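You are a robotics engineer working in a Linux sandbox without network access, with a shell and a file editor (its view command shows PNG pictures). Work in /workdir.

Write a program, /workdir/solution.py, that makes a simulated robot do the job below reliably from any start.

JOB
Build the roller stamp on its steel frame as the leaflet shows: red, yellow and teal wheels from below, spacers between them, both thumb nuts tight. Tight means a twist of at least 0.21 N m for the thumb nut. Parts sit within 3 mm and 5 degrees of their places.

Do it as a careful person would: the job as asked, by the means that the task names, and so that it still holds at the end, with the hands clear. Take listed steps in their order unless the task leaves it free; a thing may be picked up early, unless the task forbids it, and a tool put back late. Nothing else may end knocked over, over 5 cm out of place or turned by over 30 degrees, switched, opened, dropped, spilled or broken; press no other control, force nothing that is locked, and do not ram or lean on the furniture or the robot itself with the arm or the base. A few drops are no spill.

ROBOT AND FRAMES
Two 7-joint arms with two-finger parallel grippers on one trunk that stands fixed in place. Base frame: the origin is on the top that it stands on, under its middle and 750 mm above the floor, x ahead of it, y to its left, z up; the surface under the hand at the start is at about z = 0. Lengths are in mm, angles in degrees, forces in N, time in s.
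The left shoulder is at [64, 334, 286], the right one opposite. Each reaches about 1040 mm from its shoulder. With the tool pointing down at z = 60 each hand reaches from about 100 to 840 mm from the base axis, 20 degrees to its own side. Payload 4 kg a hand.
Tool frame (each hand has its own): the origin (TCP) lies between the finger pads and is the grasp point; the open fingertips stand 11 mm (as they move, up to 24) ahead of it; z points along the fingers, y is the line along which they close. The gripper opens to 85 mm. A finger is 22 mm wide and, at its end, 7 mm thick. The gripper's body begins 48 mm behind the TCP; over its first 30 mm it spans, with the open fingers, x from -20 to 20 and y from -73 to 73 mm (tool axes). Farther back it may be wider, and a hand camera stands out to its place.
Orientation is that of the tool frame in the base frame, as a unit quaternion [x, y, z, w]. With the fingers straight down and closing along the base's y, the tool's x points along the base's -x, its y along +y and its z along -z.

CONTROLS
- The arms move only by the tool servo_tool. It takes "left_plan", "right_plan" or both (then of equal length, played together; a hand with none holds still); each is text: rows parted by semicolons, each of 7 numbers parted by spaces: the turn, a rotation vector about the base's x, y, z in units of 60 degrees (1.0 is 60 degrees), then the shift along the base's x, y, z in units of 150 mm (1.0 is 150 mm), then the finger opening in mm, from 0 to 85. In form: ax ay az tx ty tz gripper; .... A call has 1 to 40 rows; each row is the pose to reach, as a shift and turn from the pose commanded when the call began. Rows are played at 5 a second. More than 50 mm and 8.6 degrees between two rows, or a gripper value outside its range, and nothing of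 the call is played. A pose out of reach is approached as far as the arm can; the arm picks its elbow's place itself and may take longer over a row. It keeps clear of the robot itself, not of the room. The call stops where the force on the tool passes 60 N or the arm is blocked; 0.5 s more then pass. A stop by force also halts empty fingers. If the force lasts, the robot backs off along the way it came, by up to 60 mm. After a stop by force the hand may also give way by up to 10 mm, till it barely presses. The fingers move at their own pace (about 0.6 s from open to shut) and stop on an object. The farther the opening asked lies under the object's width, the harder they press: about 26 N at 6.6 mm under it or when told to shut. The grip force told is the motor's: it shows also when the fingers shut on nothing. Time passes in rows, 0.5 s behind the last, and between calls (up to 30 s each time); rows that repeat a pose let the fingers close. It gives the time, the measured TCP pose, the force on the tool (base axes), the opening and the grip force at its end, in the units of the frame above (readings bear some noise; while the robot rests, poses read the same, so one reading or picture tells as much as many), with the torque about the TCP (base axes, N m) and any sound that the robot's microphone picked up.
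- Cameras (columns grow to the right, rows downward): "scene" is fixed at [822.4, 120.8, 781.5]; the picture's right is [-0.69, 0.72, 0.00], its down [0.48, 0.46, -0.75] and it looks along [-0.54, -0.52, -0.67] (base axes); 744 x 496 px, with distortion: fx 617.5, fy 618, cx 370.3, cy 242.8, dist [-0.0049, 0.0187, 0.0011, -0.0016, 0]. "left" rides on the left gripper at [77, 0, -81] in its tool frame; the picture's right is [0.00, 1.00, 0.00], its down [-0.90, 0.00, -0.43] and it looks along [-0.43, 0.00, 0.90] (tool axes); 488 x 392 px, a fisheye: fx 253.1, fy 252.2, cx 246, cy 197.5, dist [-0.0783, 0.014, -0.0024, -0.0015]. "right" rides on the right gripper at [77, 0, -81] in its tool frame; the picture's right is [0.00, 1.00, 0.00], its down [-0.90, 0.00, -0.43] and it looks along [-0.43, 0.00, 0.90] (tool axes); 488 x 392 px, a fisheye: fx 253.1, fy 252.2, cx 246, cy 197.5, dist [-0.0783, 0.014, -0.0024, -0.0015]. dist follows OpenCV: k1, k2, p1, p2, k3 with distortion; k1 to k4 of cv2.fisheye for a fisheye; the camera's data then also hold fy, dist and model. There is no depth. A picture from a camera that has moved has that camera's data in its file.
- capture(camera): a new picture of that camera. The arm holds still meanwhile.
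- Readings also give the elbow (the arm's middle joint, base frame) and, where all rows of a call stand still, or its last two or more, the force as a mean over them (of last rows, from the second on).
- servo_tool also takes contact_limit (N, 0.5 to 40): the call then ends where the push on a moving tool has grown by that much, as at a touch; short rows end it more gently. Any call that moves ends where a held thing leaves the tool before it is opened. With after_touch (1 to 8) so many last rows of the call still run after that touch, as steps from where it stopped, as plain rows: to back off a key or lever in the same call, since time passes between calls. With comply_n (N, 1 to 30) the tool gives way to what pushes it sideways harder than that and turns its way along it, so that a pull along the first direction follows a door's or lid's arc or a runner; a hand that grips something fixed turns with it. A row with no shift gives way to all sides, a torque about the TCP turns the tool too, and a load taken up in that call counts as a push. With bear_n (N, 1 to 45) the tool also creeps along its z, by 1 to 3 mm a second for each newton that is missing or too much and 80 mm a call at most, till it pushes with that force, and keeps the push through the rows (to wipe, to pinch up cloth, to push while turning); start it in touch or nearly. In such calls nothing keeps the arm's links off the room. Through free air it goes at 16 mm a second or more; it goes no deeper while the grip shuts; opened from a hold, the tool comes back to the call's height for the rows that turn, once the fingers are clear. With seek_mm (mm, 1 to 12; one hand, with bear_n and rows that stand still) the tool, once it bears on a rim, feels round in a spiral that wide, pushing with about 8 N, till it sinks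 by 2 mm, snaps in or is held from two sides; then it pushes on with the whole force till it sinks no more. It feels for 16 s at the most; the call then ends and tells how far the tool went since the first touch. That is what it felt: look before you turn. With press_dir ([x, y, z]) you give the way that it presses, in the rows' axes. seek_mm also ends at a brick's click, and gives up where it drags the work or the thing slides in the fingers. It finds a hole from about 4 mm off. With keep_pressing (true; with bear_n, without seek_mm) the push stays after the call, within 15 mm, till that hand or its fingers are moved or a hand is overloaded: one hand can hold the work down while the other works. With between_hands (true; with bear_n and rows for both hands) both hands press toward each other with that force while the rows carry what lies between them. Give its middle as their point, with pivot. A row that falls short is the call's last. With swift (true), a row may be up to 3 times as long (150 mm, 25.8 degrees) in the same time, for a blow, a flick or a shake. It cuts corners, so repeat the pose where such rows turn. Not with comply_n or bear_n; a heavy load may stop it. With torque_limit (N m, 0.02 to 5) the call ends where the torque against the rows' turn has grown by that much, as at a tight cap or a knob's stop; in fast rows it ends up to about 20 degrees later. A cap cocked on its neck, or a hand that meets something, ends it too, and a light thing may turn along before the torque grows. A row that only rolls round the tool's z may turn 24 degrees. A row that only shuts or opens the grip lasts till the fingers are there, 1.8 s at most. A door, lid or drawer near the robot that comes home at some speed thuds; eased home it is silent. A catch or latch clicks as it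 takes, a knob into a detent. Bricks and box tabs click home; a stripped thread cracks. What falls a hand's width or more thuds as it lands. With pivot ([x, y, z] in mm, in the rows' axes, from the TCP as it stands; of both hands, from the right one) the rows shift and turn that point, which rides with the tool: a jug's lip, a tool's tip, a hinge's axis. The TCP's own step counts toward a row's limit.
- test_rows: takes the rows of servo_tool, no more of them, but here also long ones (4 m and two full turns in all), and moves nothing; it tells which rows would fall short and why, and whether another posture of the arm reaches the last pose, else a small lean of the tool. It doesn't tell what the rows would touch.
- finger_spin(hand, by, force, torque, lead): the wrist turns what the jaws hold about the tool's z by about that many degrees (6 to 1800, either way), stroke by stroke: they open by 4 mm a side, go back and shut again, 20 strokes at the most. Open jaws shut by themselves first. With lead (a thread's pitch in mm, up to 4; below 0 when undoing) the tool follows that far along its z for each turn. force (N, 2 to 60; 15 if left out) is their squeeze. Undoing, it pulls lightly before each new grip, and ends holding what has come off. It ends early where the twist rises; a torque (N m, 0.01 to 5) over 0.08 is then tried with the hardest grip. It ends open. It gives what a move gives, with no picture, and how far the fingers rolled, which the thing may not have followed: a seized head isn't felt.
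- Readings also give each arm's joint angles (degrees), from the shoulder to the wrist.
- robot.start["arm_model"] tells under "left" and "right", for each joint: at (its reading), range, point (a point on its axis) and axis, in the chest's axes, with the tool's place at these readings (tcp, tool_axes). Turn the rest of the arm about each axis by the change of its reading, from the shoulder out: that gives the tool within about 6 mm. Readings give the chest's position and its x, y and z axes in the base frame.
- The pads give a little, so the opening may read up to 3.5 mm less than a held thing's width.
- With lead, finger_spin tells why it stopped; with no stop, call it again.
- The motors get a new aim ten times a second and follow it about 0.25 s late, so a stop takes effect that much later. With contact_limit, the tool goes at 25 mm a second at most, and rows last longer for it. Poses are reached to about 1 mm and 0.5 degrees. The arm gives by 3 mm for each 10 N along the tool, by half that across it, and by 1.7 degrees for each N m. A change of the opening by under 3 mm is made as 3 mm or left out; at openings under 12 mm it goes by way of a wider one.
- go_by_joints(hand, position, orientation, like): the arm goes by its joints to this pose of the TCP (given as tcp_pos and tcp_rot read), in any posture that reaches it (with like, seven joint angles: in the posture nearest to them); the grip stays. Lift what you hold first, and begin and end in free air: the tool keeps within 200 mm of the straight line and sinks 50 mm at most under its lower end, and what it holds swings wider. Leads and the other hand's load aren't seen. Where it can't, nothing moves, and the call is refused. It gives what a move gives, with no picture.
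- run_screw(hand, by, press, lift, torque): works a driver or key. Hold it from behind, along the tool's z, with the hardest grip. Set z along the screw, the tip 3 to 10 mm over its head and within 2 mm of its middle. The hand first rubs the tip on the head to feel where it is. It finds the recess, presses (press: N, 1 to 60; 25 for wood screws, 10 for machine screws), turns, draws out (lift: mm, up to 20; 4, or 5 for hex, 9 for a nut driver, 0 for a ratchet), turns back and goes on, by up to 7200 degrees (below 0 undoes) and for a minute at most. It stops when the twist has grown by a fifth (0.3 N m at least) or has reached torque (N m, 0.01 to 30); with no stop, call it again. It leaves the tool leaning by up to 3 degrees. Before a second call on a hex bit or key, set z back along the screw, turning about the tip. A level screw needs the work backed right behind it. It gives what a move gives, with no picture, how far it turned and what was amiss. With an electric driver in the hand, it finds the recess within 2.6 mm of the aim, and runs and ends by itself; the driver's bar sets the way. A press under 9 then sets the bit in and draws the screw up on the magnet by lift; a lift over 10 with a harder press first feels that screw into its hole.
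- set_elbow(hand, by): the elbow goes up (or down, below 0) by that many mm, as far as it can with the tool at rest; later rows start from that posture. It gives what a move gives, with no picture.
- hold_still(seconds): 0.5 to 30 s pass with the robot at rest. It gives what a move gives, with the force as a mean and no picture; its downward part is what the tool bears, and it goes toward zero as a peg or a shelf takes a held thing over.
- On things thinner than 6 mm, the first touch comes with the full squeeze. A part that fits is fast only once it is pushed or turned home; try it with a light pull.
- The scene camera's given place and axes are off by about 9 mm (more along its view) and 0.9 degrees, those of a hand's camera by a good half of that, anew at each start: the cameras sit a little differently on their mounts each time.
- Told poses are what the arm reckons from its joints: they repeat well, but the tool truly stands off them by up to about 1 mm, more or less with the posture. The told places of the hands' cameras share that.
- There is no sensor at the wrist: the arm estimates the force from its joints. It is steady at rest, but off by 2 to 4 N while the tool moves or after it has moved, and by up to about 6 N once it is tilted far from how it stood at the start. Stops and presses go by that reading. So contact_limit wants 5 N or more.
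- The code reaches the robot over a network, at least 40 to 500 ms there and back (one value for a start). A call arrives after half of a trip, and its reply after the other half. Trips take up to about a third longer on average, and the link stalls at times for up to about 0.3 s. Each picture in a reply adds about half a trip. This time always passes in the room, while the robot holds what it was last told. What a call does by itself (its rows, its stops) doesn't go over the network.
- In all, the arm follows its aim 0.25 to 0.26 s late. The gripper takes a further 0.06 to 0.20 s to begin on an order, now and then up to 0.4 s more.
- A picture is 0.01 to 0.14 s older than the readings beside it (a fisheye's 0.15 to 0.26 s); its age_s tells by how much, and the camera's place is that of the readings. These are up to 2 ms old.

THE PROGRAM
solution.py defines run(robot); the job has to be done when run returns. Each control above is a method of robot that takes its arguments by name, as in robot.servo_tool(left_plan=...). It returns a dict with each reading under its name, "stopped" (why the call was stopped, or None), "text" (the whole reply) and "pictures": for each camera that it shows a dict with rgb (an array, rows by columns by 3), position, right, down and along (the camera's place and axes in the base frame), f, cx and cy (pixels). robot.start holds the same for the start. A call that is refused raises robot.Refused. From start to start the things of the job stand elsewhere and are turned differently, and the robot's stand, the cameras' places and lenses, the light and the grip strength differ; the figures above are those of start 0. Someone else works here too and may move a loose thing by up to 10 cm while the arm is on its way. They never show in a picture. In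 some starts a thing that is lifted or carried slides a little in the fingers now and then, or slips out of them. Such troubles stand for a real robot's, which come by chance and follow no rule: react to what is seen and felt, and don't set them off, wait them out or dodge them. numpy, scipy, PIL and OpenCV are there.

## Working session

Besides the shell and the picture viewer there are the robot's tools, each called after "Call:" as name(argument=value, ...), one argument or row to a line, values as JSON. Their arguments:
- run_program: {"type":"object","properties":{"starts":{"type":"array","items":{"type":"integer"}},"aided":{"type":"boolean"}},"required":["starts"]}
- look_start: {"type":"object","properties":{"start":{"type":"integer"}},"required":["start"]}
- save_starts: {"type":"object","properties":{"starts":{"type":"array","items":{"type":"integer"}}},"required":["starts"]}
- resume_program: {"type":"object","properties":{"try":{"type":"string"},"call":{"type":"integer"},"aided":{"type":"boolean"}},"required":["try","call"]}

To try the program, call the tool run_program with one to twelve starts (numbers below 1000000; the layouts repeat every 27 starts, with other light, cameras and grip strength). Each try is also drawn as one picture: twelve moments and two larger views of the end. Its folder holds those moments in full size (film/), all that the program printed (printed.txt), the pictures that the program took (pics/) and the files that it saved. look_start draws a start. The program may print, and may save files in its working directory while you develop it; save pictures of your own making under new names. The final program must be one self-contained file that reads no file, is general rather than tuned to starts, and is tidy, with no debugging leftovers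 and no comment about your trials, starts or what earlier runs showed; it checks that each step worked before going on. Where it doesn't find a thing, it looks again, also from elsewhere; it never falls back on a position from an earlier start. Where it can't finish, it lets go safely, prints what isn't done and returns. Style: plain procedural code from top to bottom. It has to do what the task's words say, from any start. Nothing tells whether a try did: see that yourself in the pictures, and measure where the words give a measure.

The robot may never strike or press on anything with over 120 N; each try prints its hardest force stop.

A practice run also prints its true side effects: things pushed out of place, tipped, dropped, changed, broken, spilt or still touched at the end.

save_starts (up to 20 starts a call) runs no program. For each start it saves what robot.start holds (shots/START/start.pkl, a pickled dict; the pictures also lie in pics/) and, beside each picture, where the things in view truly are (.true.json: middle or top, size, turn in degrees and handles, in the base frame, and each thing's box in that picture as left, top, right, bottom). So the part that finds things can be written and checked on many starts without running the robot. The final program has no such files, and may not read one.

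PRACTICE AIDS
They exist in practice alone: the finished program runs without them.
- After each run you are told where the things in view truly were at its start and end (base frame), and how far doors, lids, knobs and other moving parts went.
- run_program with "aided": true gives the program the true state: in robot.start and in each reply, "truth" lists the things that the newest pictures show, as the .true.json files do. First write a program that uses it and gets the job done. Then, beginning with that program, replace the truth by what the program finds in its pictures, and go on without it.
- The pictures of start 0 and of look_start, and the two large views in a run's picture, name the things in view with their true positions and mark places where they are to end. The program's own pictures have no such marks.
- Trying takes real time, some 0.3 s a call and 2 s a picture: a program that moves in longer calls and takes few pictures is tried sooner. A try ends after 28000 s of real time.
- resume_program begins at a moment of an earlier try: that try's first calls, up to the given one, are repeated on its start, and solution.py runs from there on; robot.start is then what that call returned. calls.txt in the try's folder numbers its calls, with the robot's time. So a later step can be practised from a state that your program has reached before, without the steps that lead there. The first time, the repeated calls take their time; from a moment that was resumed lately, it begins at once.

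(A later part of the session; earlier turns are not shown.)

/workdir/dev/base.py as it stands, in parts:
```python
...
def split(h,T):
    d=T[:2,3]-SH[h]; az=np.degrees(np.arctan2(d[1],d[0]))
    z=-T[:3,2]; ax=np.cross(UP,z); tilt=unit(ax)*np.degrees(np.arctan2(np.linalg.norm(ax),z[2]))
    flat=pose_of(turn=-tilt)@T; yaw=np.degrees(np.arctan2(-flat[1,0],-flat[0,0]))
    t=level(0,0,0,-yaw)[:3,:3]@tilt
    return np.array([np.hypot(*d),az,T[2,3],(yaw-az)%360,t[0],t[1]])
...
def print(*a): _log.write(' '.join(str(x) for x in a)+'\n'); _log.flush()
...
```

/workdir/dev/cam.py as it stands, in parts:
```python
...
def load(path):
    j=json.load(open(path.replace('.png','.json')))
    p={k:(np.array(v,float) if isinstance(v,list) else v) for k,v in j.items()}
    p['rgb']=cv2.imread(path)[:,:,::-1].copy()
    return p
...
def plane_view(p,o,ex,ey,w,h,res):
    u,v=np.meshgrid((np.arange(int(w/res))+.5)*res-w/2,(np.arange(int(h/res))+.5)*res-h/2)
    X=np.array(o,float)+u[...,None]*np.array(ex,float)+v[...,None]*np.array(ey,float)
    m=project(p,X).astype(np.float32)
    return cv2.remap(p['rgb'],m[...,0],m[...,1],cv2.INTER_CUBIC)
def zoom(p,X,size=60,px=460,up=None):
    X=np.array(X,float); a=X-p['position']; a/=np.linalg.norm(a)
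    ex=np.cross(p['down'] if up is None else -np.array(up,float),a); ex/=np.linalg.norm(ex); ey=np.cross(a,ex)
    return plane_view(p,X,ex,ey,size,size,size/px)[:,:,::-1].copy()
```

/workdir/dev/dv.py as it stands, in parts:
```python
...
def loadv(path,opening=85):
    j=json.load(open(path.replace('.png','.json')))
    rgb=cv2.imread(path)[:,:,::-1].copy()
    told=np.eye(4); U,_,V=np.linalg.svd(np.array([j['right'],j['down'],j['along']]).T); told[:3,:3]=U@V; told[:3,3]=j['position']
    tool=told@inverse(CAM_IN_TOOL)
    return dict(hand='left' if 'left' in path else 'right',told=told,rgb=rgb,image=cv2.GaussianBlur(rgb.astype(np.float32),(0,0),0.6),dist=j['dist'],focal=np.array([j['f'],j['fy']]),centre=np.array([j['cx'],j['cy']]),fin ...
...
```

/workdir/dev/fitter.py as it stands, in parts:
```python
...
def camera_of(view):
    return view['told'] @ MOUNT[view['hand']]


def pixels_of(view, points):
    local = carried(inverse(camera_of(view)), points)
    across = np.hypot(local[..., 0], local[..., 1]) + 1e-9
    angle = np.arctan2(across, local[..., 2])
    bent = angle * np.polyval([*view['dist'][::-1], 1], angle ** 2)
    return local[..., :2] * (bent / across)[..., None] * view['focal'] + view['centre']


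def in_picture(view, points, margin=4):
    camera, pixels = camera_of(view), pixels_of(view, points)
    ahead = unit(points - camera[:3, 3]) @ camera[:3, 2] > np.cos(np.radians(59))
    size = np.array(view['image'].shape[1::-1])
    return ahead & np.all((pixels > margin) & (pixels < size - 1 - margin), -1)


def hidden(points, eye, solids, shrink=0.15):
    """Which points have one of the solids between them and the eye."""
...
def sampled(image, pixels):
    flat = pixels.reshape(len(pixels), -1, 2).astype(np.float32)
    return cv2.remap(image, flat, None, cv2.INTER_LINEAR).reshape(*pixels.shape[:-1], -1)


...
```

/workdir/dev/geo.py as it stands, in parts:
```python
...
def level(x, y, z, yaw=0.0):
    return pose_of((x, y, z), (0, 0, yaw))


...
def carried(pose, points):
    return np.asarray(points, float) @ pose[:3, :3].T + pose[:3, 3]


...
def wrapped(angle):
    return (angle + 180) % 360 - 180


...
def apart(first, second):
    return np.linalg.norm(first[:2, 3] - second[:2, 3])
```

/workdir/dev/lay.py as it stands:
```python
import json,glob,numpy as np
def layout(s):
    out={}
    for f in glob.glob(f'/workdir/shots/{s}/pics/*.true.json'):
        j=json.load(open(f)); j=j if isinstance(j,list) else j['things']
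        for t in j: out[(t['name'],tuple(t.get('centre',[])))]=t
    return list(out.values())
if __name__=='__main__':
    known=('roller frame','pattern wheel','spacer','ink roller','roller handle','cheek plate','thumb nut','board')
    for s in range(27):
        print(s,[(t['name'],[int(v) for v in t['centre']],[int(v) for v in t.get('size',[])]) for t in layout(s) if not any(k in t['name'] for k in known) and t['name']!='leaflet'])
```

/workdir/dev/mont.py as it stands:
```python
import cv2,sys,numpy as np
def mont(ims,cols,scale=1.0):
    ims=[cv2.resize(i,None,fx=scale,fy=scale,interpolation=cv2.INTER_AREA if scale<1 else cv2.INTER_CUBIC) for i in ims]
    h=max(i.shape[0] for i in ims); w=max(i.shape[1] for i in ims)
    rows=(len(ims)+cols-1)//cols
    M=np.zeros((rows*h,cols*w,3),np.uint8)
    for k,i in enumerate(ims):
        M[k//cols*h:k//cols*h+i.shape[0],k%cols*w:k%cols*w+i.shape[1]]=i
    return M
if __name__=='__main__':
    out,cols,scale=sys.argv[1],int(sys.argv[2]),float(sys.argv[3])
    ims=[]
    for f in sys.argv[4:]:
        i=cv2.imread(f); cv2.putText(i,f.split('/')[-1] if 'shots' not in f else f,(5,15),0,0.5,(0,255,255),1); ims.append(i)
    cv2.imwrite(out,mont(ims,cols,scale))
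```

View /workdir/dev/m1.png

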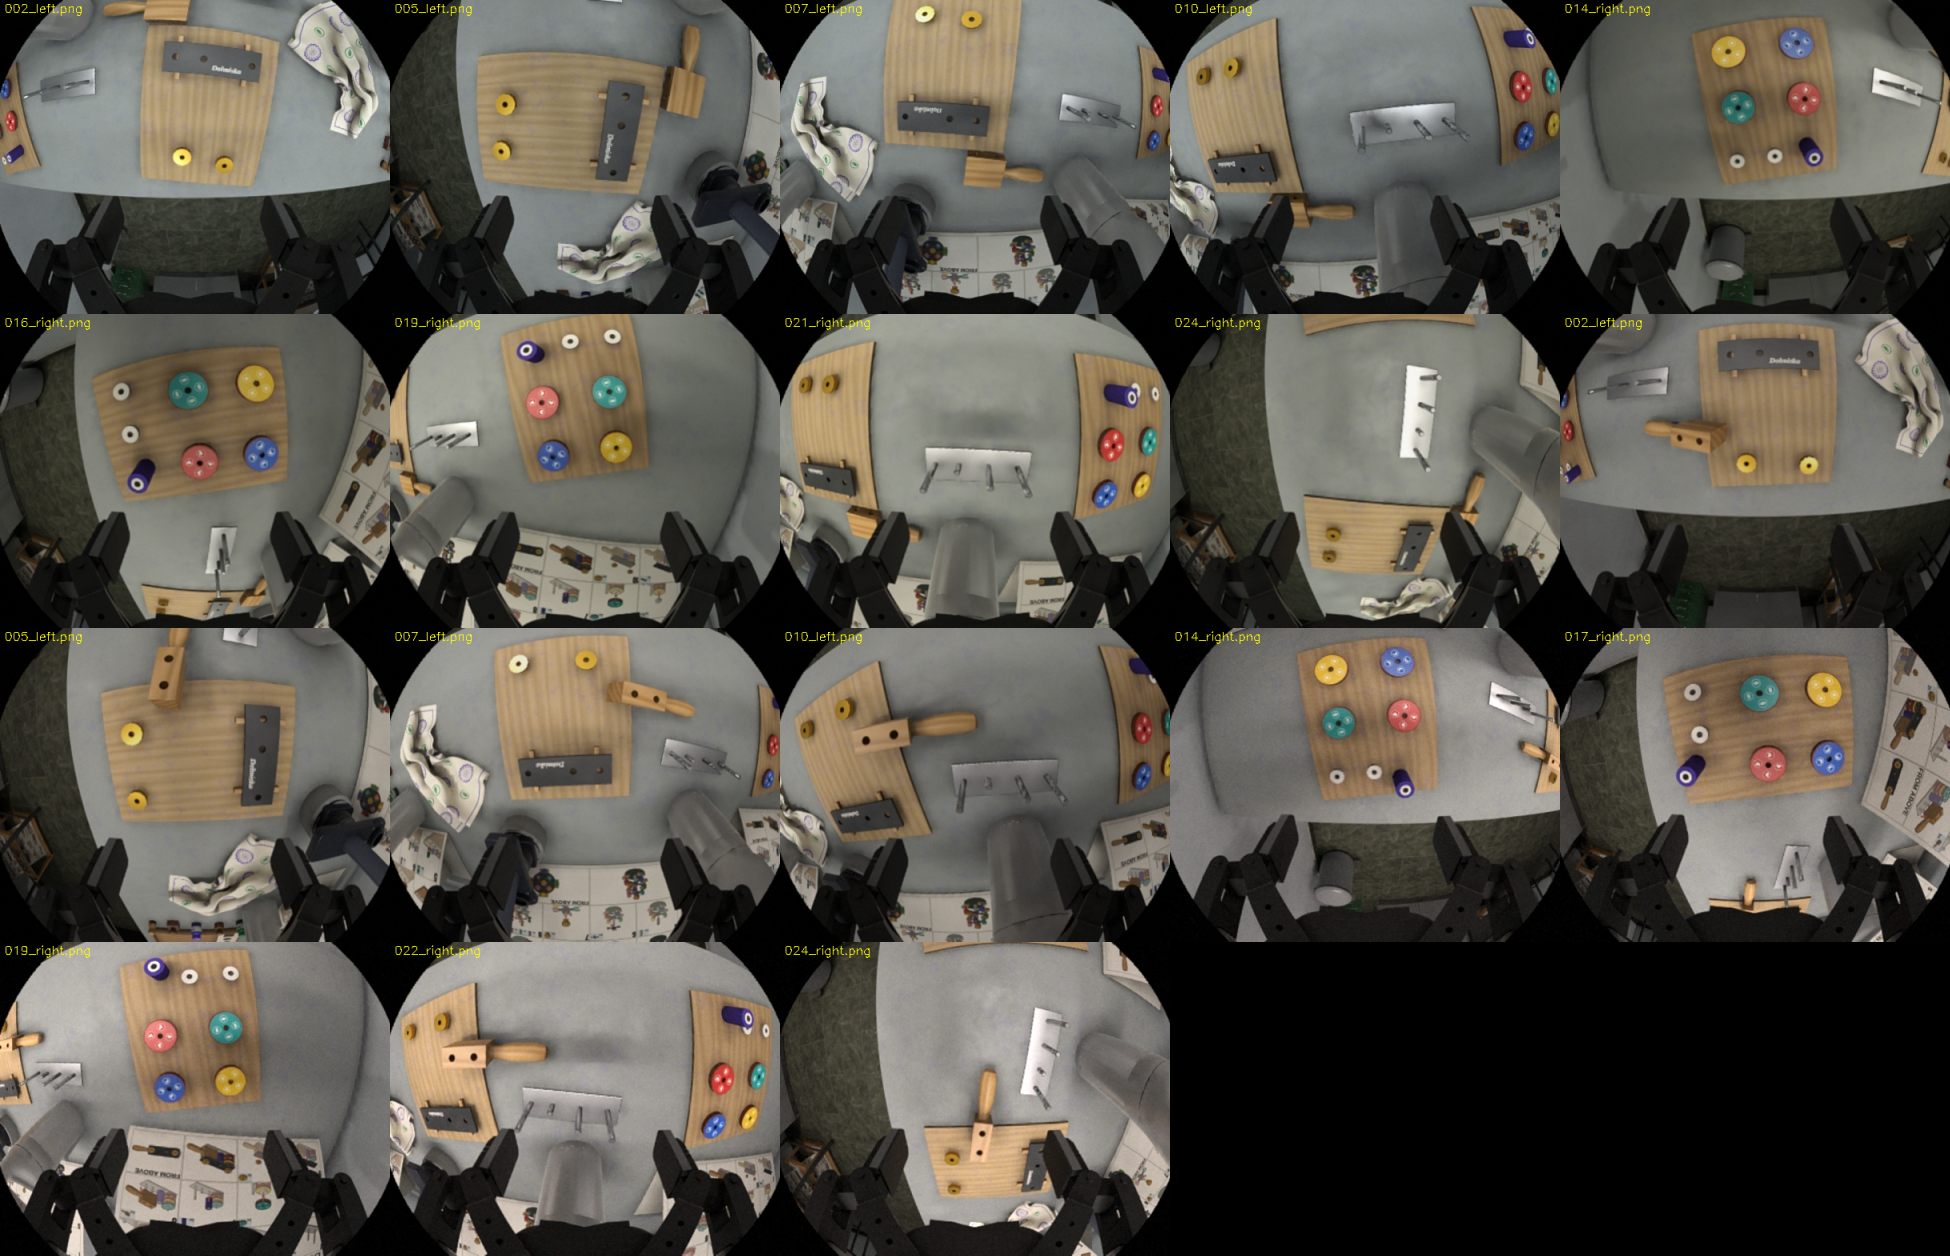

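Call:
run_program(
  starts=[2,5,11,12,13,14,15,16,21,25],
  aided=true,
)

```text
start 2: the program ran to its end; ended at 45 s after 20 calls; force stops 0; side effects: none; picture: runs/018_start2/film.png
truly, at the start (base frame, mm): roller frame middle [228.0, -360.0, 39.0], turned 101.0 degrees; red pattern wheel middle [199.0, -607.0, 14.0], turned -142.0 degrees; yellow pattern wheel middle [133.0, -704.0, 14.0], turned 68.0 degrees; teal pattern wheel middle [220.0, -692.0, 14.0], turned 18.0 degrees; spacer middle [297.0, -678.0, 13.0], turned -113.0 degrees; spacer middle [301.0, -636.0, 13.0], turned -82.0 degrees; ink roller middle [291.0, -568.0, 35.0], turned -82.0 degrees; roller handle middle [94.0, -189.0, 27.0], turned 95.0 degrees; cheek plate middle [142.0, -88.0, 20.0], turned 88.0 degrees; thumb nut middle [290.0, -129.0, 15.0], turned 72.0 degrees; thumb nut middle [311.0, -52.0, 15.0], turned -92.0 degrees; blue pattern wheel middle [119.0, -605.0, 14.0], turned 18.0 degrees; wheel board middle [213.0, -642.0, 4.0], turned 98.0 degrees; leaflet middle [-125.0, -606.0, 133.0], turned 98.0 degrees; handle board middle [222.0, -90.0, 9.0], turned 88.0 degrees
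truly, at the end (base frame, mm): roller frame middle [228.0, -360.0, 39.0], turned 101.0 degrees; red pattern wheel middle [199.0, -607.0, 14.0], turned -142.0 degrees; yellow pattern wheel middle [133.0, -704.0, 14.0], turned 68.0 degrees; teal pattern wheel middle [220.0, -692.0, 14.0], turned 18.0 degrees; spacer middle [297.0, -678.0, 13.0], turned -113.0 degrees; spacer middle [301.0, -636.0, 13.0], turned -82.0 degrees; ink roller middle [291.0, -568.0, 35.0], turned -82.0 degrees; roller handle middle [94.0, -189.0, 27.0], turned 95.0 degrees; cheek plate middle [142.0, -88.0, 20.0], turned 88.0 degrees; thumb nut middle [290.0, -129.0, 15.0], turned 72.0 degrees; thumb nut middle [311.0, -52.0, 15.0], turned -92.0 degrees; wheel board middle [213.0, -642.0, 4.0], turned 98.0 degrees; blue pattern wheel middle [119.0, -605.0, 14.0], turned 18.0 degrees; napkin middle [159.0, 188.0, 20.0], its own corners [[187.0, 268.0, 0.0], [286.0, 162.0, 0.0], [122.0, 57.0, 0.0], [19.0, 144.0, 0.0]], 36% lying open; ink dauber middle [367.0, 430.0, 26.0], turned -90.0 degrees; square printing block middle [300.0, 425.0, 23.0], turned -86.0 degrees

start 5: the program ran to its end; ended at 37 s after 20 calls; force stops 0; side effects: none; picture: runs/018_start5/film.png
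truly, at the start (base frame, mm): roller frame middle [180.0, -341.0, 39.0], turned 59.0 degrees; red pattern wheel middle [258.0, -515.0, 14.0], turned 157.0 degrees; yellow pattern wheel middle [156.0, -602.0, 14.0], turned 57.0 degrees; teal pattern wheel middle [244.0, -606.0, 14.0], turned 7.0 degrees; spacer middle [331.0, -629.0, 13.0], turned -93.0 degrees; spacer middle [347.0, -573.0, 13.0], turned -157.0 degrees; ink roller middle [342.0, -524.0, 35.0], turned 170.0 degrees; roller handle middle [337.0, -209.0, 27.0], turned -1.0 degrees; cheek plate middle [185.0, -77.0, 20.0], turned 92.0 degrees; thumb nut middle [354.0, -112.0, 15.0], turned -88.0 degrees; thumb nut middle [362.0, -25.0, 15.0], turned -84.0 degrees; leaflet middle [-70.0, -671.0, 133.0], turned 83.0 degrees; wheel board middle [246.0, -556.0, 4.0], turned 87.0 degrees; blue pattern wheel middle [161.0, -502.0, 14.0], turned 7.0 degrees; handle board middle [265.0, -75.0, 9.0], turned 92.0 degrees
truly, at the end (base frame, mm): roller frame middle [180.0, -341.0, 39.0], turned 59.0 degrees; red pattern wheel middle [258.0, -515.0, 14.0], turned 157.0 degrees; yellow pattern wheel middle [156.0, -602.0, 14.0], turned 57.0 degrees; teal pattern wheel middle [244.0, -606.0, 14.0], turned 7.0 degrees; spacer middle [331.0, -629.0, 13.0], turned -93.0 degrees; spacer middle [347.0, -573.0, 13.0], turned -157.0 degrees; ink roller middle [342.0, -524.0, 35.0], turned 170.0 degrees; roller handle middle [337.0, -209.0, 27.0], turned -1.0 degrees; cheek plate middle [185.0, -77.0, 20.0], turned 92.0 degrees; thumb nut middle [354.0, -112.0, 15.0], turned -88.0 degrees; thumb nut middle [362.0, -25.0, 15.0], turned -84.0 degrees; wheel board middle [246.0, -556.0, 4.0], turned 87.0 degrees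; blue pattern wheel middle [161.0, -502.0, 14.0], turned 7.0 degrees; napkin middle [159.0, 188.0, 20.0], its own corners [[187.0, 268.0, 0.0], [286.0, 162.0, 0.0], [122.0, 57.0, 0.0], [19.0, 144.0, 0.0]], 36% lying open; handle board middle [265.0, -75.0, 9.0], turned 92.0 degrees; leaflet middle [-70.0, -671.0, 133.0], turned 83.0 degrees

start 11: the program ran to its end; ended at 44 s after 20 calls; force stops 0; side effects: none; picture: runs/018_start11/film.png
truly, at the start (base frame, mm): roller frame middle [187.0, -309.0, 39.0], turned 62.0 degrees; red pattern wheel middle [262.0, -575.0, 14.0], turned -42.0 degrees; yellow pattern wheel middle [137.0, -623.0, 14.0], turned 33.0 degrees; teal pattern wheel middle [216.0, -664.0, 14.0], turned -17.0 degrees; spacer middle [265.0, -730.0, 13.0], turned 170.0 degrees; spacer middle [314.0, -665.0, 13.0], turned -117.0 degrees; ink roller middle [345.0, -605.0, 35.0], turned -117.0 degrees; roller handle middle [304.0, -226.0, 26.0], turned -70.0 degrees; cheek plate middle [182.0, -91.0, 20.0], turned 97.0 degrees; thumb nut middle [353.0, -111.0, 15.0], turned -83.0 degrees; thumb nut middle [344.0, -31.0, 15.0], turned -83.0 degrees; leaflet middle [-136.0, -687.0, 133.0], turned 90.0 degrees; wheel board middle [239.0, -619.0, 4.0], turned 63.0 degrees; blue pattern wheel middle [183.0, -534.0, 14.0], turned -17.0 degrees; handle board middle [261.0, -81.0, 9.0], turned 97.0 degrees
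truly, at the end (base frame, mm): roller frame middle [187.0, -309.0, 39.0], turned 62.0 degrees; red pattern wheel middle [262.0, -575.0, 14.0], turned -42.0 degrees; yellow pattern wheel middle [137.0, -623.0, 14.0], turned 33.0 degrees; teal pattern wheel middle [216.0, -664.0, 14.0], turned -17.0 degrees; spacer middle [265.0, -730.0, 13.0], turned 170.0 degrees; spacer middle [314.0, -665.0, 13.0], turned -117.0 degrees; ink roller middle [345.0, -605.0, 35.0], turned -117.0 degrees; roller handle middle [304.0, -226.0, 26.0], turned -70.0 degrees; cheek plate middle [182.0, -91.0, 20.0], turned 97.0 degrees; thumb nut middle [353.0, -111.0, 15.0], turned -83.0 degrees; thumb nut middle [344.0, -31.0, 15.0], turned -83.0 degrees; wheel board middle [239.0, -619.0, 4.0], turned 63.0 degrees; blue pattern wheel middle [183.0, -534.0, 14.0], turned -17.0 degrees; napkin middle [159.0, 188.0, 20.0], its own corners [[187.0, 268.0, 0.0], [286.0, 162.0, 0.0], [122.0, 57.0, 0.0], [19.0, 144.0, 0.0]], 36% lying open; handle board middle [261.0, -81.0, 9.0], turned 97.0 degrees; round printing block middle [160.0, 430.0, 23.0], turned -90.0 degrees

start 12: the program ran to its end; ended at 38 s after 20 calls; force stops 0; side effects: none; picture: runs/018_start12/film.png
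truly, at the start (base frame, mm): roller frame middle [183.0, -345.0, 39.0], turned 81.0 degrees; red pattern wheel middle [265.0, -587.0, 14.0], turned -9.0 degrees; yellow pattern wheel middle [187.0, -695.0, 14.0], turned 66.0 degrees; teal pattern wheel middle [284.0, -698.0, 14.0], turned -166.0 degrees; spacer middle [359.0, -703.0, 13.0], turned -145.0 degrees; spacer middle [355.0, -652.0, 13.0], turned -140.0 degrees; ink roller middle [351.0, -567.0, 35.0], turned -84.0 degrees; roller handle middle [141.0, -232.0, 14.0], turned -175.0 degrees; cheek plate middle [160.0, -84.0, 20.0], turned 87.0 degrees; thumb nut middle [325.0, -132.0, 15.0], turned -93.0 degrees; thumb nut middle [324.0, -37.0, 15.0], turned 67.0 degrees; blue pattern wheel middle [177.0, -596.0, 14.0], turned 16.0 degrees; wheel board middle [270.0, -637.0, 4.0], turned 96.0 degrees; leaflet middle [-103.0, -670.0, 133.0], turned 89.0 degrees; handle board middle [239.0, -88.0, 9.0], turned 87.0 degrees
truly, at the end (base frame, mm): roller frame middle [183.0, -345.0, 39.0], turned 81.0 degrees; red pattern wheel middle [265.0, -587.0, 14.0], turned -9.0 degrees; yellow pattern wheel middle [187.0, -695.0, 14.0], turned 66.0 degrees; teal pattern wheel middle [284.0, -698.0, 14.0], turned -166.0 degrees; spacer middle [359.0, -703.0, 13.0], turned -145.0 degrees; spacer middle [355.0, -652.0, 13.0], turned -140.0 degrees; ink roller middle [351.0, -567.0, 35.0], turned -84.0 degrees; roller handle middle [141.0, -232.0, 14.0], turned -175.0 degrees; cheek plate middle [160.0, -84.0, 20.0], turned 87.0 degrees; thumb nut middle [325.0, -132.0, 15.0], turned -93.0 degrees; thumb nut middle [324.0, -37.0, 15.0], turned 67.0 degrees; wheel board middle [270.0, -637.0, 4.0], turned 96.0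 degrees; blue pattern wheel middle [177.0, -596.0, 14.0], turned 16.0 degrees; napkin middle [159.0, 188.0, 20.0], its own corners [[187.0, 268.0, 0.0], [286.0, 162.0, 0.0], [122.0, 57.0, 0.0], [19.0, 144.0, 0.0]], 36% lying open; ink dauber middle [367.0, 430.0, 26.0], turned -90.0 degrees; square printing block middle [300.0, 425.0, 23.0], turned -86.0 degrees

start 13: the program ran to its end; ended at 40 s after 20 calls; force stops 0; side effects: none; picture: runs/018_start13/film.png
truly, at the start (base frame, mm): roller frame middle [197.0, -385.0, 39.0], turned 112.0 degrees; red pattern wheel middle [186.0, -549.0, 14.0], turned -12.0 degrees; yellow pattern wheel middle [105.0, -654.0, 14.0], turned 63.0 degrees; teal pattern wheel middle [193.0, -649.0, 14.0], turned 13.0 degrees; spacer middle [281.0, -661.0, 13.0], turned -87.0 degrees; spacer middle [288.0, -616.0, 13.0], turned -76.0 degrees; ink roller middle [274.0, -532.0, 35.0], turned -87.0 degrees; roller handle middle [94.0, -40.0, 27.0], turned 89.0 degrees; cheek plate middle [182.0, -138.0, 20.0], turned 99.0 degrees; thumb nut middle [354.0, -152.0, 15.0], turned -81.0 degrees; thumb nut middle [342.0, -73.0, 15.0], turned -81.0 degrees; blue pattern wheel middle [99.0, -554.0, 14.0], turned 13.0 degrees; leaflet middle [-179.0, -592.0, 133.0], turned 89.0 degrees; wheel board middle [190.0, -599.0, 4.0], turned 93.0 degrees; handle board middle [261.0, -126.0, 9.0], turned 99.0 degrees
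truly, at the end (base frame, mm): roller frame middle [197.0, -385.0, 39.0], turned 112.0 degrees; red pattern wheel middle [186.0, -549.0, 14.0], turned -12.0 degrees; yellow pattern wheel middle [105.0, -654.0, 14.0], turned 63.0 degrees; teal pattern wheel middle [193.0, -649.0, 14.0], turned 13.0 degrees; spacer middle [281.0, -661.0, 13.0], turned -87.0 degrees; spacer middle [288.0, -616.0, 13.0], turned -76.0 degrees; ink roller middle [274.0, -532.0, 35.0], turned -87.0 degrees; roller handle middle [94.0, -40.0, 27.0], turned 89.0 degrees; cheek plate middle [182.0, -138.0, 20.0], turned 99.0 degrees; thumb nut middle [354.0, -152.0, 15.0], turned -81.0 degrees; thumb nut middle [342.0, -73.0, 15.0], turned -81.0 degrees; wheel board middle [190.0, -599.0, 4.0], turned 93.0 degrees; napkin middle [159.0, 188.0, 20.0], its own corners [[187.0, 268.0, 0.0], [286.0, 162.0, 0.0], [122.0, 57.0, 0.0], [19.0, 144.0, 0.0]], 36% lying open; blue pattern wheel middle [99.0, -554.0, 14.0], turned 13.0 degrees; ink dauber middle [367.0, 430.0, 26.0], turned -90.0 degrees; square printing block middle [300.0, 425.0, 23.0], turned -86.0 degrees

start 14: the program ran to its end; ended at 43 s after 20 calls; force stops 0; side effects: none; picture: runs/018_start14/film.png
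truly, at the start (base frame, mm): roller frame middle [229.0, -320.0, 39.0], turned -33.0 degrees; red pattern wheel middle [229.0, -539.0, 14.0], turned -24.0 degrees; yellow pattern wheel middle [126.0, -623.0, 14.0], turned 51.0 degrees; teal pattern wheel middle [213.0, -637.0, 14.0], turned 1.0 degrees; spacer middle [297.0, -669.0, 13.0], turned -99.0 degrees; spacer middle [307.0, -608.0, 13.0], turned -99.0 degrees; ink roller middle [318.0, -541.0, 35.0], turned -99.0 degrees; roller handle middle [210.0, -159.0, 35.0], turned 57.0 degrees; cheek plate middle [119.0, -78.0, 20.0], turned 91.0 degrees; thumb nut middle [288.0, -115.0, 15.0], turned -89.0 degrees; thumb nut middle [287.0, -35.0, 15.0], turned -89.0 degrees; wheel board middle [221.0, -588.0, 4.0], turned 81.0 degrees; blue pattern wheel middle [142.0, -524.0, 14.0], turned 1.0 degrees; handle board middle [199.0, -77.0, 9.0], turned 91.0 degrees
truly, at the end (base frame, mm): roller frame middle [229.0, -320.0, 39.0], turned -33.0 degrees; red pattern wheel middle [229.0, -539.0, 14.0], turned -24.0 degrees; yellow pattern wheel middle [126.0, -623.0, 14.0], turned 51.0 degrees; teal pattern wheel middle [213.0, -637.0, 14.0], turned 1.0 degrees; spacer middle [297.0, -669.0, 13.0], turned -99.0 degrees; spacer middle [307.0, -608.0, 13.0], turned -99.0 degrees; ink roller middle [318.0, -541.0, 35.0], turned -99.0 degrees; roller handle middle [210.0, -159.0, 35.0], turned 57.0 degrees; cheek plate middle [119.0, -78.0, 20.0], turned 91.0 degrees; thumb nut middle [288.0, -115.0, 15.0], turned -89.0 degrees; thumb nut middle [287.0, -35.0, 15.0], turned -89.0 degrees; wheel board middle [221.0, -588.0, 4.0], turned 81.0 degrees; blue pattern wheel middle [142.0, -524.0, 14.0], turned 1.0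 degrees; napkin middle [159.0, 188.0, 20.0], its own corners [[187.0, 268.0, 0.0], [286.0, 162.0, 0.0], [122.0, 57.0, 0.0], [19.0, 144.0, 0.0]], 36% lying open; handle board middle [199.0, -77.0, 9.0], turned 91.0 degrees; round printing block middle [160.0, 430.0, 23.0], turned -90.0 degrees

start 15: the program ran to its end; ended at 36 s after 20 calls; force stops 0; side effects: none; picture: runs/018_start15/film.png
truly, at the start (base frame, mm): roller frame middle [173.0, -344.0, 39.0], turned 71.0 degrees; red pattern wheel middle [203.0, -609.0, 14.0], turned -8.0 degrees; yellow pattern wheel middle [127.0, -718.0, 14.0], turned 67.0 degrees; teal pattern wheel middle [214.0, -708.0, 14.0], turned 17.0 degrees; spacer middle [311.0, -694.0, 13.0], turned 179.0 degrees; spacer middle [296.0, -655.0, 13.0], turned -83.0 degrees; ink roller middle [302.0, -594.0, 35.0], turned -173.0 degrees; roller handle middle [311.0, -245.0, 14.0], turned -15.0 degrees; cheek plate middle [177.0, -95.0, 20.0], turned 92.0 degrees; thumb nut middle [347.0, -129.0, 15.0], turned -88.0 degrees; thumb nut middle [344.0, -49.0, 15.0], turned -88.0 degrees; blue pattern wheel middle [115.0, -619.0, 14.0], turned 17.0 degrees; wheel board middle [208.0, -659.0, 4.0], turned 97.0 degrees; leaflet middle [-102.0, -607.0, 133.0], turned 91.0 degrees; handle board middle [257.0, -92.0, 9.0], turned 92.0 degrees
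truly, at the end (base frame, mm): roller frame middle [173.0, -344.0, 39.0], turned 71.0 degrees; red pattern wheel middle [203.0, -609.0, 14.0], turned -8.0 degrees; yellow pattern wheel middle [127.0, -718.0, 14.0], turned 67.0 degrees; teal pattern wheel middle [214.0, -708.0, 14.0], turned 17.0 degrees; spacer middle [311.0, -694.0, 13.0], turned 179.0 degrees; spacer middle [296.0, -655.0, 13.0], turned -83.0 degrees; ink roller middle [302.0, -594.0, 35.0], turned -173.0 degrees; roller handle middle [311.0, -245.0, 14.0], turned -15.0 degrees; cheek plate middle [177.0, -95.0, 20.0], turned 92.0 degrees; thumb nut middle [347.0, -129.0, 15.0], turned -88.0 degrees; thumb nut middle [344.0, -49.0, 15.0], turned -88.0 degrees; wheel board middle [208.0, -659.0, 4.0], turned 97.0 degrees; blue pattern wheel middle [115.0, -619.0, 14.0], turned 17.0 degrees; napkin middle [159.0, 188.0, 20.0], its own corners [[187.0, 268.0, 0.0], [286.0, 162.0, 0.0], [122.0, 57.0, 0.0], [19.0, 144.0, 0.0]], 36% lying open; handle board middle [257.0, -92.0, 9.0], turned 92.0 degrees; round printing block middle [160.0, 430.0, 23.0], turned -90.0 degrees

start 16: the program ran to its end; ended at 38 s after 20 calls; force stops 0; side effects: none; picture: runs/018_start16/film.png
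truly, at the start (base frame, mm): roller frame middle [243.0, -330.0, 39.0], turned 135.0 degrees; red pattern wheel middle [219.0, -511.0, 14.0], turned -20.0 degrees; yellow pattern wheel middle [123.0, -603.0, 14.0], turned 55.0 degrees; teal pattern wheel middle [210.0, -610.0, 14.0], turned 5.0 degrees; spacer middle [296.0, -636.0, 13.0], turned -95.0 degrees; spacer middle [302.0, -574.0, 13.0], turned -95.0 degrees; ink roller middle [308.0, -507.0, 35.0], turned -95.0 degrees; roller handle middle [318.0, -223.0, 14.0], turned 2.0 degrees; cheek plate middle [186.0, -88.0, 20.0], turned 95.0 degrees; thumb nut middle [357.0, -113.0, 15.0], turned -85.0 degrees; thumb nut middle [349.0, -44.0, 15.0], turned -111.0 degrees; wheel board middle [215.0, -561.0, 4.0], turned 85.0 degrees; handle board middle [266.0, -81.0, 9.0], turned 95.0 degrees; blue pattern wheel middle [132.0, -503.0, 14.0], turned 5.0 degrees; leaflet middle [-135.0, -580.0, 133.0], turned 93.0 degrees
truly, at the end (base frame, mm): roller frame middle [243.0, -330.0, 39.0], turned 135.0 degrees; red pattern wheel middle [219.0, -511.0, 14.0], turned -20.0 degrees; yellow pattern wheel middle [123.0, -603.0, 14.0], turned 55.0 degrees; teal pattern wheel middle [210.0, -610.0, 14.0], turned 5.0 degrees; spacer middle [296.0, -636.0, 13.0], turned -95.0 degrees; spacer middle [302.0, -574.0, 13.0], turned -95.0 degrees; ink roller middle [308.0, -507.0, 35.0], turned -95.0 degrees; roller handle middle [318.0, -223.0, 14.0], turned 2.0 degrees; cheek plate middle [186.0, -88.0, 20.0], turned 95.0 degrees; thumb nut middle [357.0, -113.0, 15.0], turned -85.0 degrees; thumb nut middle [349.0, -44.0, 15.0], turned -111.0 degrees; wheel board middle [215.0, -561.0, 4.0], turned 85.0 degrees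; napkin middle [159.0, 188.0, 20.0], its own corners [[187.0, 268.0, 0.0], [286.0, 162.0, 0.0], [122.0, 57.0, 0.0], [19.0, 144.0, 0.0]], 36% lying open; blue pattern wheel middle [132.0, -503.0, 14.0], turned 5.0 degrees; handle board middle [266.0, -81.0, 9.0], turned 95.0 degrees; round printing block middle [160.0, 430.0, 23.0], turned -90.0 degrees

start 21: the program ran to its end; ended at 35 s after 20 calls; force stops 0; side effects: none; picture: runs/018_start21/film.png
truly, at the start (base frame, mm): roller frame middle [205.0, -375.0, 39.0], turned 108.0 degrees; red pattern wheel middle [178.0, -613.0, 14.0], turned 3.0 degrees; yellow pattern wheel middle [126.0, -735.0, 14.0], turned 78.0 degrees; teal pattern wheel middle [209.0, -708.0, 14.0], turned 28.0 degrees; spacer middle [298.0, -698.0, 13.0], turned -72.0 degrees; spacer middle [282.0, -651.0, 13.0], turned -135.0 degrees; ink roller middle [258.0, -574.0, 35.0], turned -72.0 degrees; roller handle middle [319.0, -243.0, 14.0], turned -176.0 degrees; cheek plate middle [139.0, -113.0, 20.0], turned 97.0 degrees; thumb nut middle [311.0, -132.0, 15.0], turned -83.0 degrees; thumb nut middle [285.0, -55.0, 15.0], turned -25.0 degrees; blue pattern wheel middle [95.0, -640.0, 14.0], turned 28.0 degrees; wheel board middle [194.0, -660.0, 4.0], turned 108.0 degrees; leaflet middle [-141.0, -609.0, 133.0], turned 86.0 degrees; handle board middle [219.0, -103.0, 9.0], turned 97.0 degrees
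truly, at the end (base frame, mm): roller frame middle [205.0, -375.0, 39.0], turned 108.0 degrees; red pattern wheel middle [178.0, -613.0, 14.0], turned 3.0 degrees; yellow pattern wheel middle [126.0, -735.0, 14.0], turned 78.0 degrees; teal pattern wheel middle [209.0, -708.0, 14.0], turned 28.0 degrees; spacer middle [298.0, -698.0, 13.0], turned -72.0 degrees; spacer middle [282.0, -651.0, 13.0], turned -135.0 degrees; ink roller middle [258.0, -574.0, 35.0], turned -72.0 degrees; roller handle middle [319.0, -243.0, 14.0], turned -176.0 degrees; cheek plate middle [139.0, -113.0, 20.0], turned 97.0 degrees; thumb nut middle [311.0, -132.0, 15.0], turned -83.0 degrees; thumb nut middle [285.0, -55.0, 15.0], turned -25.0 degrees; wheel board middle [194.0, -660.0, 4.0], turned 108.0 degrees; blue pattern wheel middle [95.0, -640.0, 14.0], turned 28.0 degrees; napkin middle [159.0, 188.0, 20.0], its own corners [[187.0, 268.0, 0.0], [286.0, 162.0, 0.0], [122.0, 57.0, 0.0], [19.0, 144.0, 0.0]], 36% lying open; round printing block middle [160.0, 430.0, 23.0], turned -90.0 degrees; handle board middle [219.0, -103.0, 9.0], turned 97.0 degrees

start 25: the program ran to its end; ended at 45 s after 20 calls; force stops 0; side effects: none; picture: runs/018_start25/film.png
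truly, at the start (base frame, mm): roller frame middle [181.0, -320.0, 39.0], turned 57.0 degrees; red pattern wheel middle [216.0, -555.0, 14.0], turned 2.0 degrees; yellow pattern wheel middle [161.0, -677.0, 14.0], turned 77.0 degrees; teal pattern wheel middle [245.0, -651.0, 14.0], turned 27.0 degrees; spacer middle [334.0, -642.0, 13.0], turned -73.0 degrees; spacer middle [313.0, -604.0, 13.0], turned 64.0 degrees; ink roller middle [296.0, -518.0, 35.0], turned -73.0 degrees; roller handle middle [295.0, -217.0, 35.0], turned -71.0 degrees; cheek plate middle [180.0, -114.0, 20.0], turned 96.0 degrees; thumb nut middle [351.0, -137.0, 15.0], turned -84.0 degrees; thumb nut middle [343.0, -57.0, 15.0], turned -84.0 degrees; blue pattern wheel middle [132.0, -581.0, 14.0], turned 27.0 degrees; wheel board middle [230.0, -603.0, 4.0], turned 107.0 degrees; leaflet middle [-124.0, -637.0, 133.0], turned 103.0 degrees; handle board middle [260.0, -106.0, 9.0], turned 96.0 degrees
truly, at the end (base frame, mm): roller frame middle [181.0, -320.0, 39.0], turned 57.0 degrees; red pattern wheel middle [216.0, -555.0, 14.0], turned 2.0 degrees; yellow pattern wheel middle [161.0, -677.0, 14.0], turned 77.0 degrees; teal pattern wheel middle [245.0, -651.0, 14.0], turned 27.0 degrees; spacer middle [334.0, -642.0, 13.0], turned -73.0 degrees; spacer middle [313.0, -604.0, 13.0], turned 64.0 degrees; ink roller middle [296.0, -518.0, 35.0], turned -73.0 degrees; roller handle middle [295.0, -217.0, 35.0], turned -71.0 degrees; cheek plate middle [180.0, -114.0, 20.0], turned 96.0 degrees; thumb nut middle [351.0, -137.0, 15.0], turned -84.0 degrees; thumb nut middle [343.0, -57.0, 15.0], turned -84.0 degrees; wheel board middle [230.0, -603.0, 4.0], turned 107.0 degrees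; blue pattern wheel middle [132.0, -581.0, 14.0], turned 27.0 degrees; napkin middle [159.0, 188.0, 20.0], its own corners [[187.0, 268.0, 0.0], [286.0, 162.0, 0.0], [122.0, 57.0, 0.0], [19.0, 144.0, 0.0]], 36% lying open; ink dauber middle [367.0, 430.0, 26.0], turned -90.0 degrees; square printing block middle [300.0, 425.0, 23.0], turned -86.0 degrees
```

```bash
cd /workdir; cat dev/dims2.py | cut -c1-260; cat > dev/z1.py <<'E'
from cam import *
from mont import mont
import glob
p=load('/workdir/runs/013_start9/pics/337_left.png'); a=zoom(p,(334,-270,35),110,600)
p=load('/workdir/runs/018_start15/pics/010_left.png'); b=plane_view(p,(311,-245,14),(np.cos(np.radians(-15)),np.sin(np.radians(-15)),0),(np.sin(np.radians(-15)),-np.cos(np.radians(-15)),0),170,170,170/600)[:,:,::-1]
p=load('/workdir/runs/008_start9/pics/238_left.png'); c=plane_view(p,(261,-155,35.5),(np.cos(np.radians(-87)),np.sin(np.radians(-87)),0),(np.sin(np.radians(-87)),-np.cos(np.radians(-87)),0),170,170,170/600)[:,:,::-1]
cv2.imwrite('/workdir/dev/m1.png',np.hstack([a,b,c]))
E
cd dev; python3 z1.py
```

```text
exec(open('/workdir/dev/dv.py').read())
V=[loadv(f) for f in sorted(glob.glob('runs/004_start9/pics/*left.png'))[1:]]
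VR=[loadv(f) for f in sorted(glob.glob('runs/004_start9/pics/*right.png'))[1:]]
MOUNT['left']=pose_of([-0.52,-2.95,1.92],[0.05,-0.69,0.26])
def plate(L=72,W=24,H=3,a=-53.5,b=-13,c=58.5,ra=5,rb=5,rc=5): return shape([box((0,0,0),(L,W,H))],[(x,H,r,1) for x,r in((a,ra),(b,rb),(c,rc))])
def handle(L=32,W=14,H=27,a=-16,b=16,ra=5,rb=5,gz=0,gr=12,gx=80): return shape([box((0,0,0),(L,W,H)),rod((gx,0,gz),gr,14,(0,90,0))],[(x,H,r,1) for x,r in((a,ra),(b,rb))])
def ring(r=14.8,h=7,m=4,m2=0): return ring_shape(r,h,[m]+([m2] if m2 else []))
def frame(L=72,W=24,H=6,a=-53.5,b=-13,c=26.5,d=58.5,ha=78,hb=66,hc=30,hd=78,ra=4,rb=4,rc=4,rd=4,t=3):
    ps=((a,ha,ra),(b,hb,rb),(c,hc,rc),(d,hd,rd))
    s=shape([box((0,0,H/2),(L,W,H/2))]+[rod((x,0,(H+h-1)/2),r,(h-1-H)/2) for x,h,r in ps],[(x,H,r,1) for x,h,r in ps]+[(x,h,t,1) for x,h,r in ps]); return s
import inspect
def dflt(f): return {k:v.default for k,v in inspect.signature(f).parameters.items()}
G=(9,9,0,0,0,9); R=(9,9,0,0,0,0)
it=[dict(form=plate(),pose=level(182,-88,20,78.3),give=G),dict(form=handle(),pose=level(259.9,-116.8,35,-87.8),give=G),dict(form=ring(),pose=level(338.6,-160.7,15),give=R),dict(form=ring(),pose=level(369,-95,15),give=R)]
fit(it,V,mount='left'); print(MOUNT['left'][:3,3],turn_between(np.eye(4),MOUNT['left']),[(round(i['match'],2),i['shown']) for i in it])
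dp,pp=fitdims(plate,dflt(plate),it[0]['pose'],V,['L','W','a','b','c','ra','rb','rc'])
dh,ph=fitdims(handle,dflt(handle),it[1]['pose'],V,['L','W','a','b','ra','rb','gz','gr'])
for k in (2,3): dn,pn=fitdims(ring,dflt(ring),it[k]['pose'],V,['r','m'],give=R)
df,pf=fitdims(frame,dflt(frame),level(179,-354,0,107),V,['L','W','H','a','b','c','d','ha','hb','hc','hd','ra','rb','rc','rd'],its=8)
W=ring(26,6,4.5)
ir=[dict(form=W,pose=level(*p,14),give=R) for p in ((255,-575),(134,-632),(215,-667),(174,-540))]+[dict(form=ring(12,4.5,4.5),pose=level(*p,12.5),give=R) for p in ((289,-718),(313,-661))]
fit(ir,VR[:7],(10,8,6,4,3,2,1.3),mount='right'); print(MOUNT['right'][:3,3],turn_between(np.eye(4),MOUNT['right']),[(round(i['match'],2),i['shown']) for i in ir])
for k in range(4): fitdims(ring,dict(r=26,h=6,m=4.5),ir[k]['pose'],VR[:7],['r','m'],give=R)
for k in (4,5): fitdims(ring,dict(r=12,h=4.5,m=4.5),ir[k]['pose'],VR[:7],['r','m'],give=R)
dr,pr=fitdims(ring,dict(r=14,h=26.5,m=4.5,m2=8.5),level(340,-598,34.5),VR[:6],['r','m','m2','h'],give=R)
ims=[draw(V[k],[(frame(**df),pf)],crop=460) for k in (2,5,8,9)]+[draw(V[k],[(handle(**dh),ph)],crop=460) for k in (1,2,3,5)]+[draw(V[1],[(plate(**dp),pp)],crop=460),draw(VR[1],[(W,ir[0]['pose'])],crop=460),draw(VR[4],[(ring(**dr),pr)],crop=460),draw(VR[8],[(fr
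cv2.imwrite('dev/m1.png',mont(ims,4))
```

View /workdir/dev/m1.png

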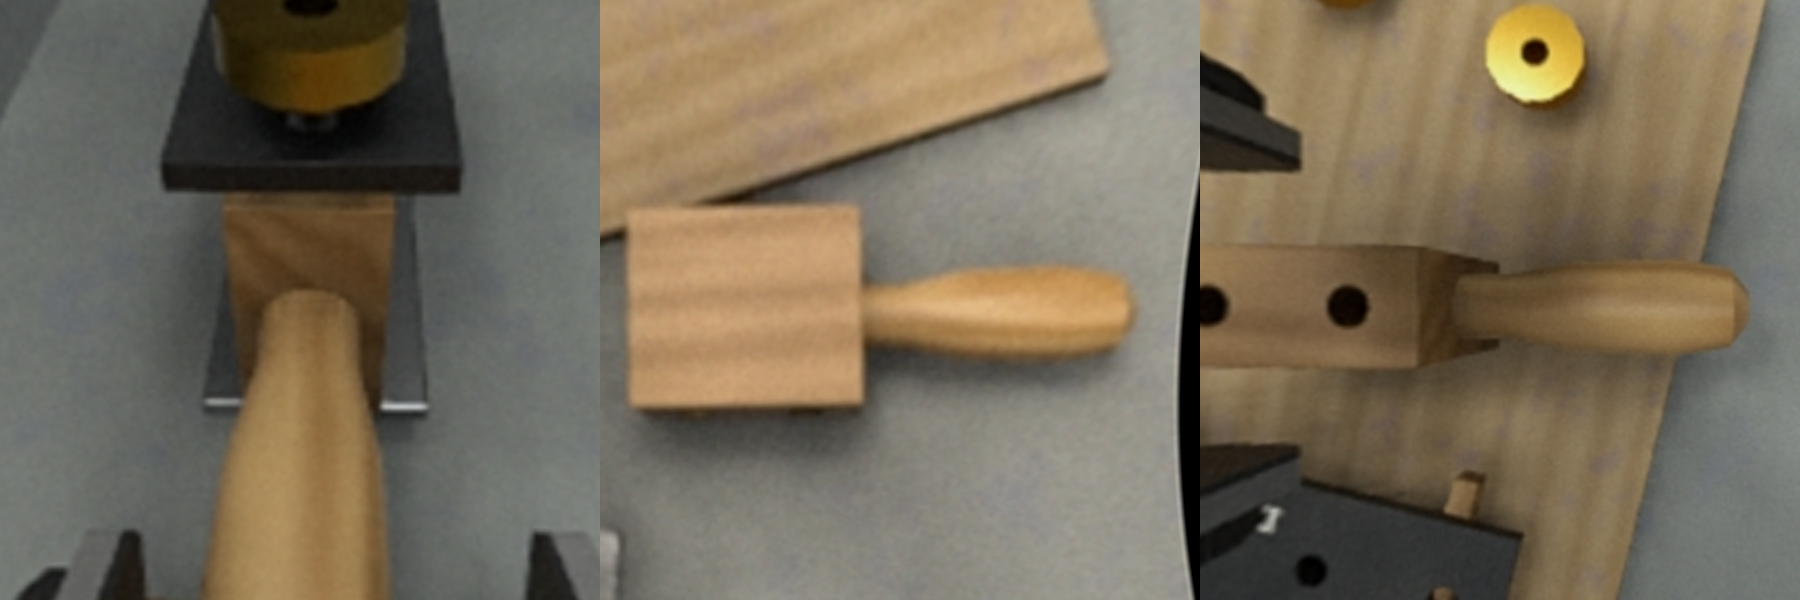

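```bash
cd /workdir; cat > dev/c1.py <<'E'
exec(open('/workdir/dev/dv.py').read())
from lay import layout
import colorsys
def ringpts(r,z): a=np.linspace(0,2*np.pi,24,endpoint=False); return np.stack([r*np.cos(a),r*np.sin(a),z+0*a],1)
def grid(xs,ys,z): return np.array([(x,y,z) for x in xs for y in ys])
SP={'wheel':ringpts(9,6),'spacer':ringpts(8,4.5),'ink roller':ringpts(11.5,26.5),'thumb nut':ringpts(9.5,7),'cheek plate':grid(np.linspace(-60,60,9),(-14,14),3),'roller frame':grid(np.linspace(-60,60,9),(-14,14),-34),'board':grid(np.linspace(-80,80,7),np.linspace(-110,110,7),0)}
res={}
for d in sorted(glob.glob('runs/01[78]_*')):
    s=int(d.split('start')[1]); L=layout(s); V=[loadv(f) for f in sorted(glob.glob(d+'/pics/*.png')) if '000_' not in f]
    white={}
    for h in ('left','right'):
        c=[]
        for v in V:
            if v['hand']!=h: continue
            P=grid(np.arange(100,400,10),np.arange(-440,-260,10),0); P=P[in_picture(v,P)&~hidden(P,camera_of(v)[:3,3],v['fingers'])]
            c.append(sampled(v['image'],pixels_of(v,P)))
        c=np.concatenate(c); white[h]=np.median(c/c.mean(1,keepdims=True),0)
    print(s,{h:white[h].round(2).tolist() for h in white})
    for t in L:
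        k=[k for k in SP if k in t['name']]
        if not k or 'centre' not in t: continue
        for v in V:
            pose=level(*t['centre'],t['yaw']); P=carried(pose,SP[k[0]]); eye=camera_of(v)[:3,3]
            if not np.all(in_picture(v,P)&~hidden(P,eye,v['fingers'])) or apart(pose,camera_of(v))>200: continue
            c=np.median(sampled(v['image'],pixels_of(v,P)),0)/white[v['hand']]
            h,sa,va=colorsys.rgb_to_hsv(*c); res.setdefault(t['name'],[]).append((wrapped(h*360-100)+100,sa,va/np.median(v['image'][20:200,100:390])))
for k,a in res.items(): print(k,len(a),*[np.percentile(np.array(a)[:,i],[0,5,50,95,100]).round(2 if i else 0) for i in range(3)])
E
python3 dev/c1.py
```

```text
0 {'left': [1.0099999904632568, 1.0099999904632568, 0.9800000190734863], 'right': [1.0199999809265137, 1.0, 0.9700000286102295]}
8 {'left': [0.9700000286102295, 1.0199999809265137, 1.0099999904632568], 'right': [1.0199999809265137, 1.0299999713897705, 0.9599999785423279]}
11 {'left': [0.9900000095367432, 1.0099999904632568, 0.9900000095367432], 'right': [0.949999988079071, 1.0199999809265137, 1.0399999618530273]}
12 {'left': [0.9399999976158142, 1.0099999904632568, 1.0499999523162842], 'right': [0.949999988079071, 1.0099999904632568, 1.0299999713897705]}
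13 {'left': [0.9800000190734863, 1.0, 1.0199999809265137], 'right': [1.0, 1.0099999904632568, 0.9900000095367432]}
14 {'left': [1.0399999618530273, 1.0099999904632568, 0.9399999976158142], 'right': [1.0199999809265137, 1.0199999809265137, 0.9599999785423279]}
15 {'left': [1.0299999713897705, 1.0199999809265137, 0.949999988079071], 'right': [0.9599999785423279, 1.0099999904632568, 1.0299999713897705]}
16 {'left': [0.949999988079071, 1.0299999713897705, 1.0199999809265137], 'right': [0.949999988079071, 1.0299999713897705, 1.0199999809265137]}
2 {'left': [0.9800000190734863, 1.0099999904632568, 1.0099999904632568], 'right': [0.9800000190734863, 1.0, 1.0199999809265137]}
21 {'left': [0.9900000095367432, 1.0099999904632568, 1.0], 'right': [0.9900000095367432, 1.0099999904632568, 1.0]}
25 {'left': [1.0299999713897705, 1.0199999809265137, 0.949999988079071], 'right': [1.0099999904632568, 1.0099999904632568, 0.9700000286102295]}
5 {'left': [0.9800000190734863, 1.0199999809265137, 1.0], 'right': [0.9700000286102295, 1.0199999809265137, 1.0099999904632568]}
roller frame 39 [-79. -66. -38. 275. 276.] [0.01 0.01 0.02 0.04 0.07] [0.81 0.92 1.25 1.79 1.92]
red pattern wheel 38 [0. 0. 1. 2. 2.] [0.42 0.42 0.48 0.59 0.64] [1.25 1.33 1.66 1.88 1.94]
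yellow pattern wheel 36 [43. 44. 45. 46. 46.] [0.5  0.59 0.68 0.75 0.76] [1.41 1.45 1.78 1.96 1.97]
teal pattern wheel 36 [178. 178. 179. 180. 181.] [0.35 0.38 0.5  0.62 0.64] [0.86 0.9  1.13 1.34 1.43]
spacer 72 [20. 22. 26. 32. 34.] [0.05 0.06 0.09 0.28 0.34] [0.8  1.   1.42 1.9  2.02]
ink roller 42 [-79. -67. 253. 269. 275.] [0.04 0.07 0.29 0.57 0.61] [0.66 0.72 1.14 1.34 1.45]
cheek plate 37 [-76. -73. -36.  24. 275.] [0.01 0.02 0.02 0.06 0.11] [0.46 0.49 0.61 0.78 0.83]
thumb nut 81 [30. 35. 42. 54. 57.] [0.07 0.15 0.61 0.72 0.79] [0.87 1.07 1.5  1.84 1.95]
wheel board 36 [28. 29. 30. 32. 32.] [0.35 0.36 0.37 0.39 0.39] [0.8  0.82 1.16 1.32 1.4 ]
blue pattern wheel 38 [223. 223. 225. 227. 228.] [0.4  0.43 0.56 0.63 0.64] [1.2  1.25 1.52 1.76 1.77]
handle board 32 [30. 30. 32. 34. 34.] [0.32 0.33 0.36 0.37 0.37] [1.15 1.16 1.21 1.3  1.34]
```

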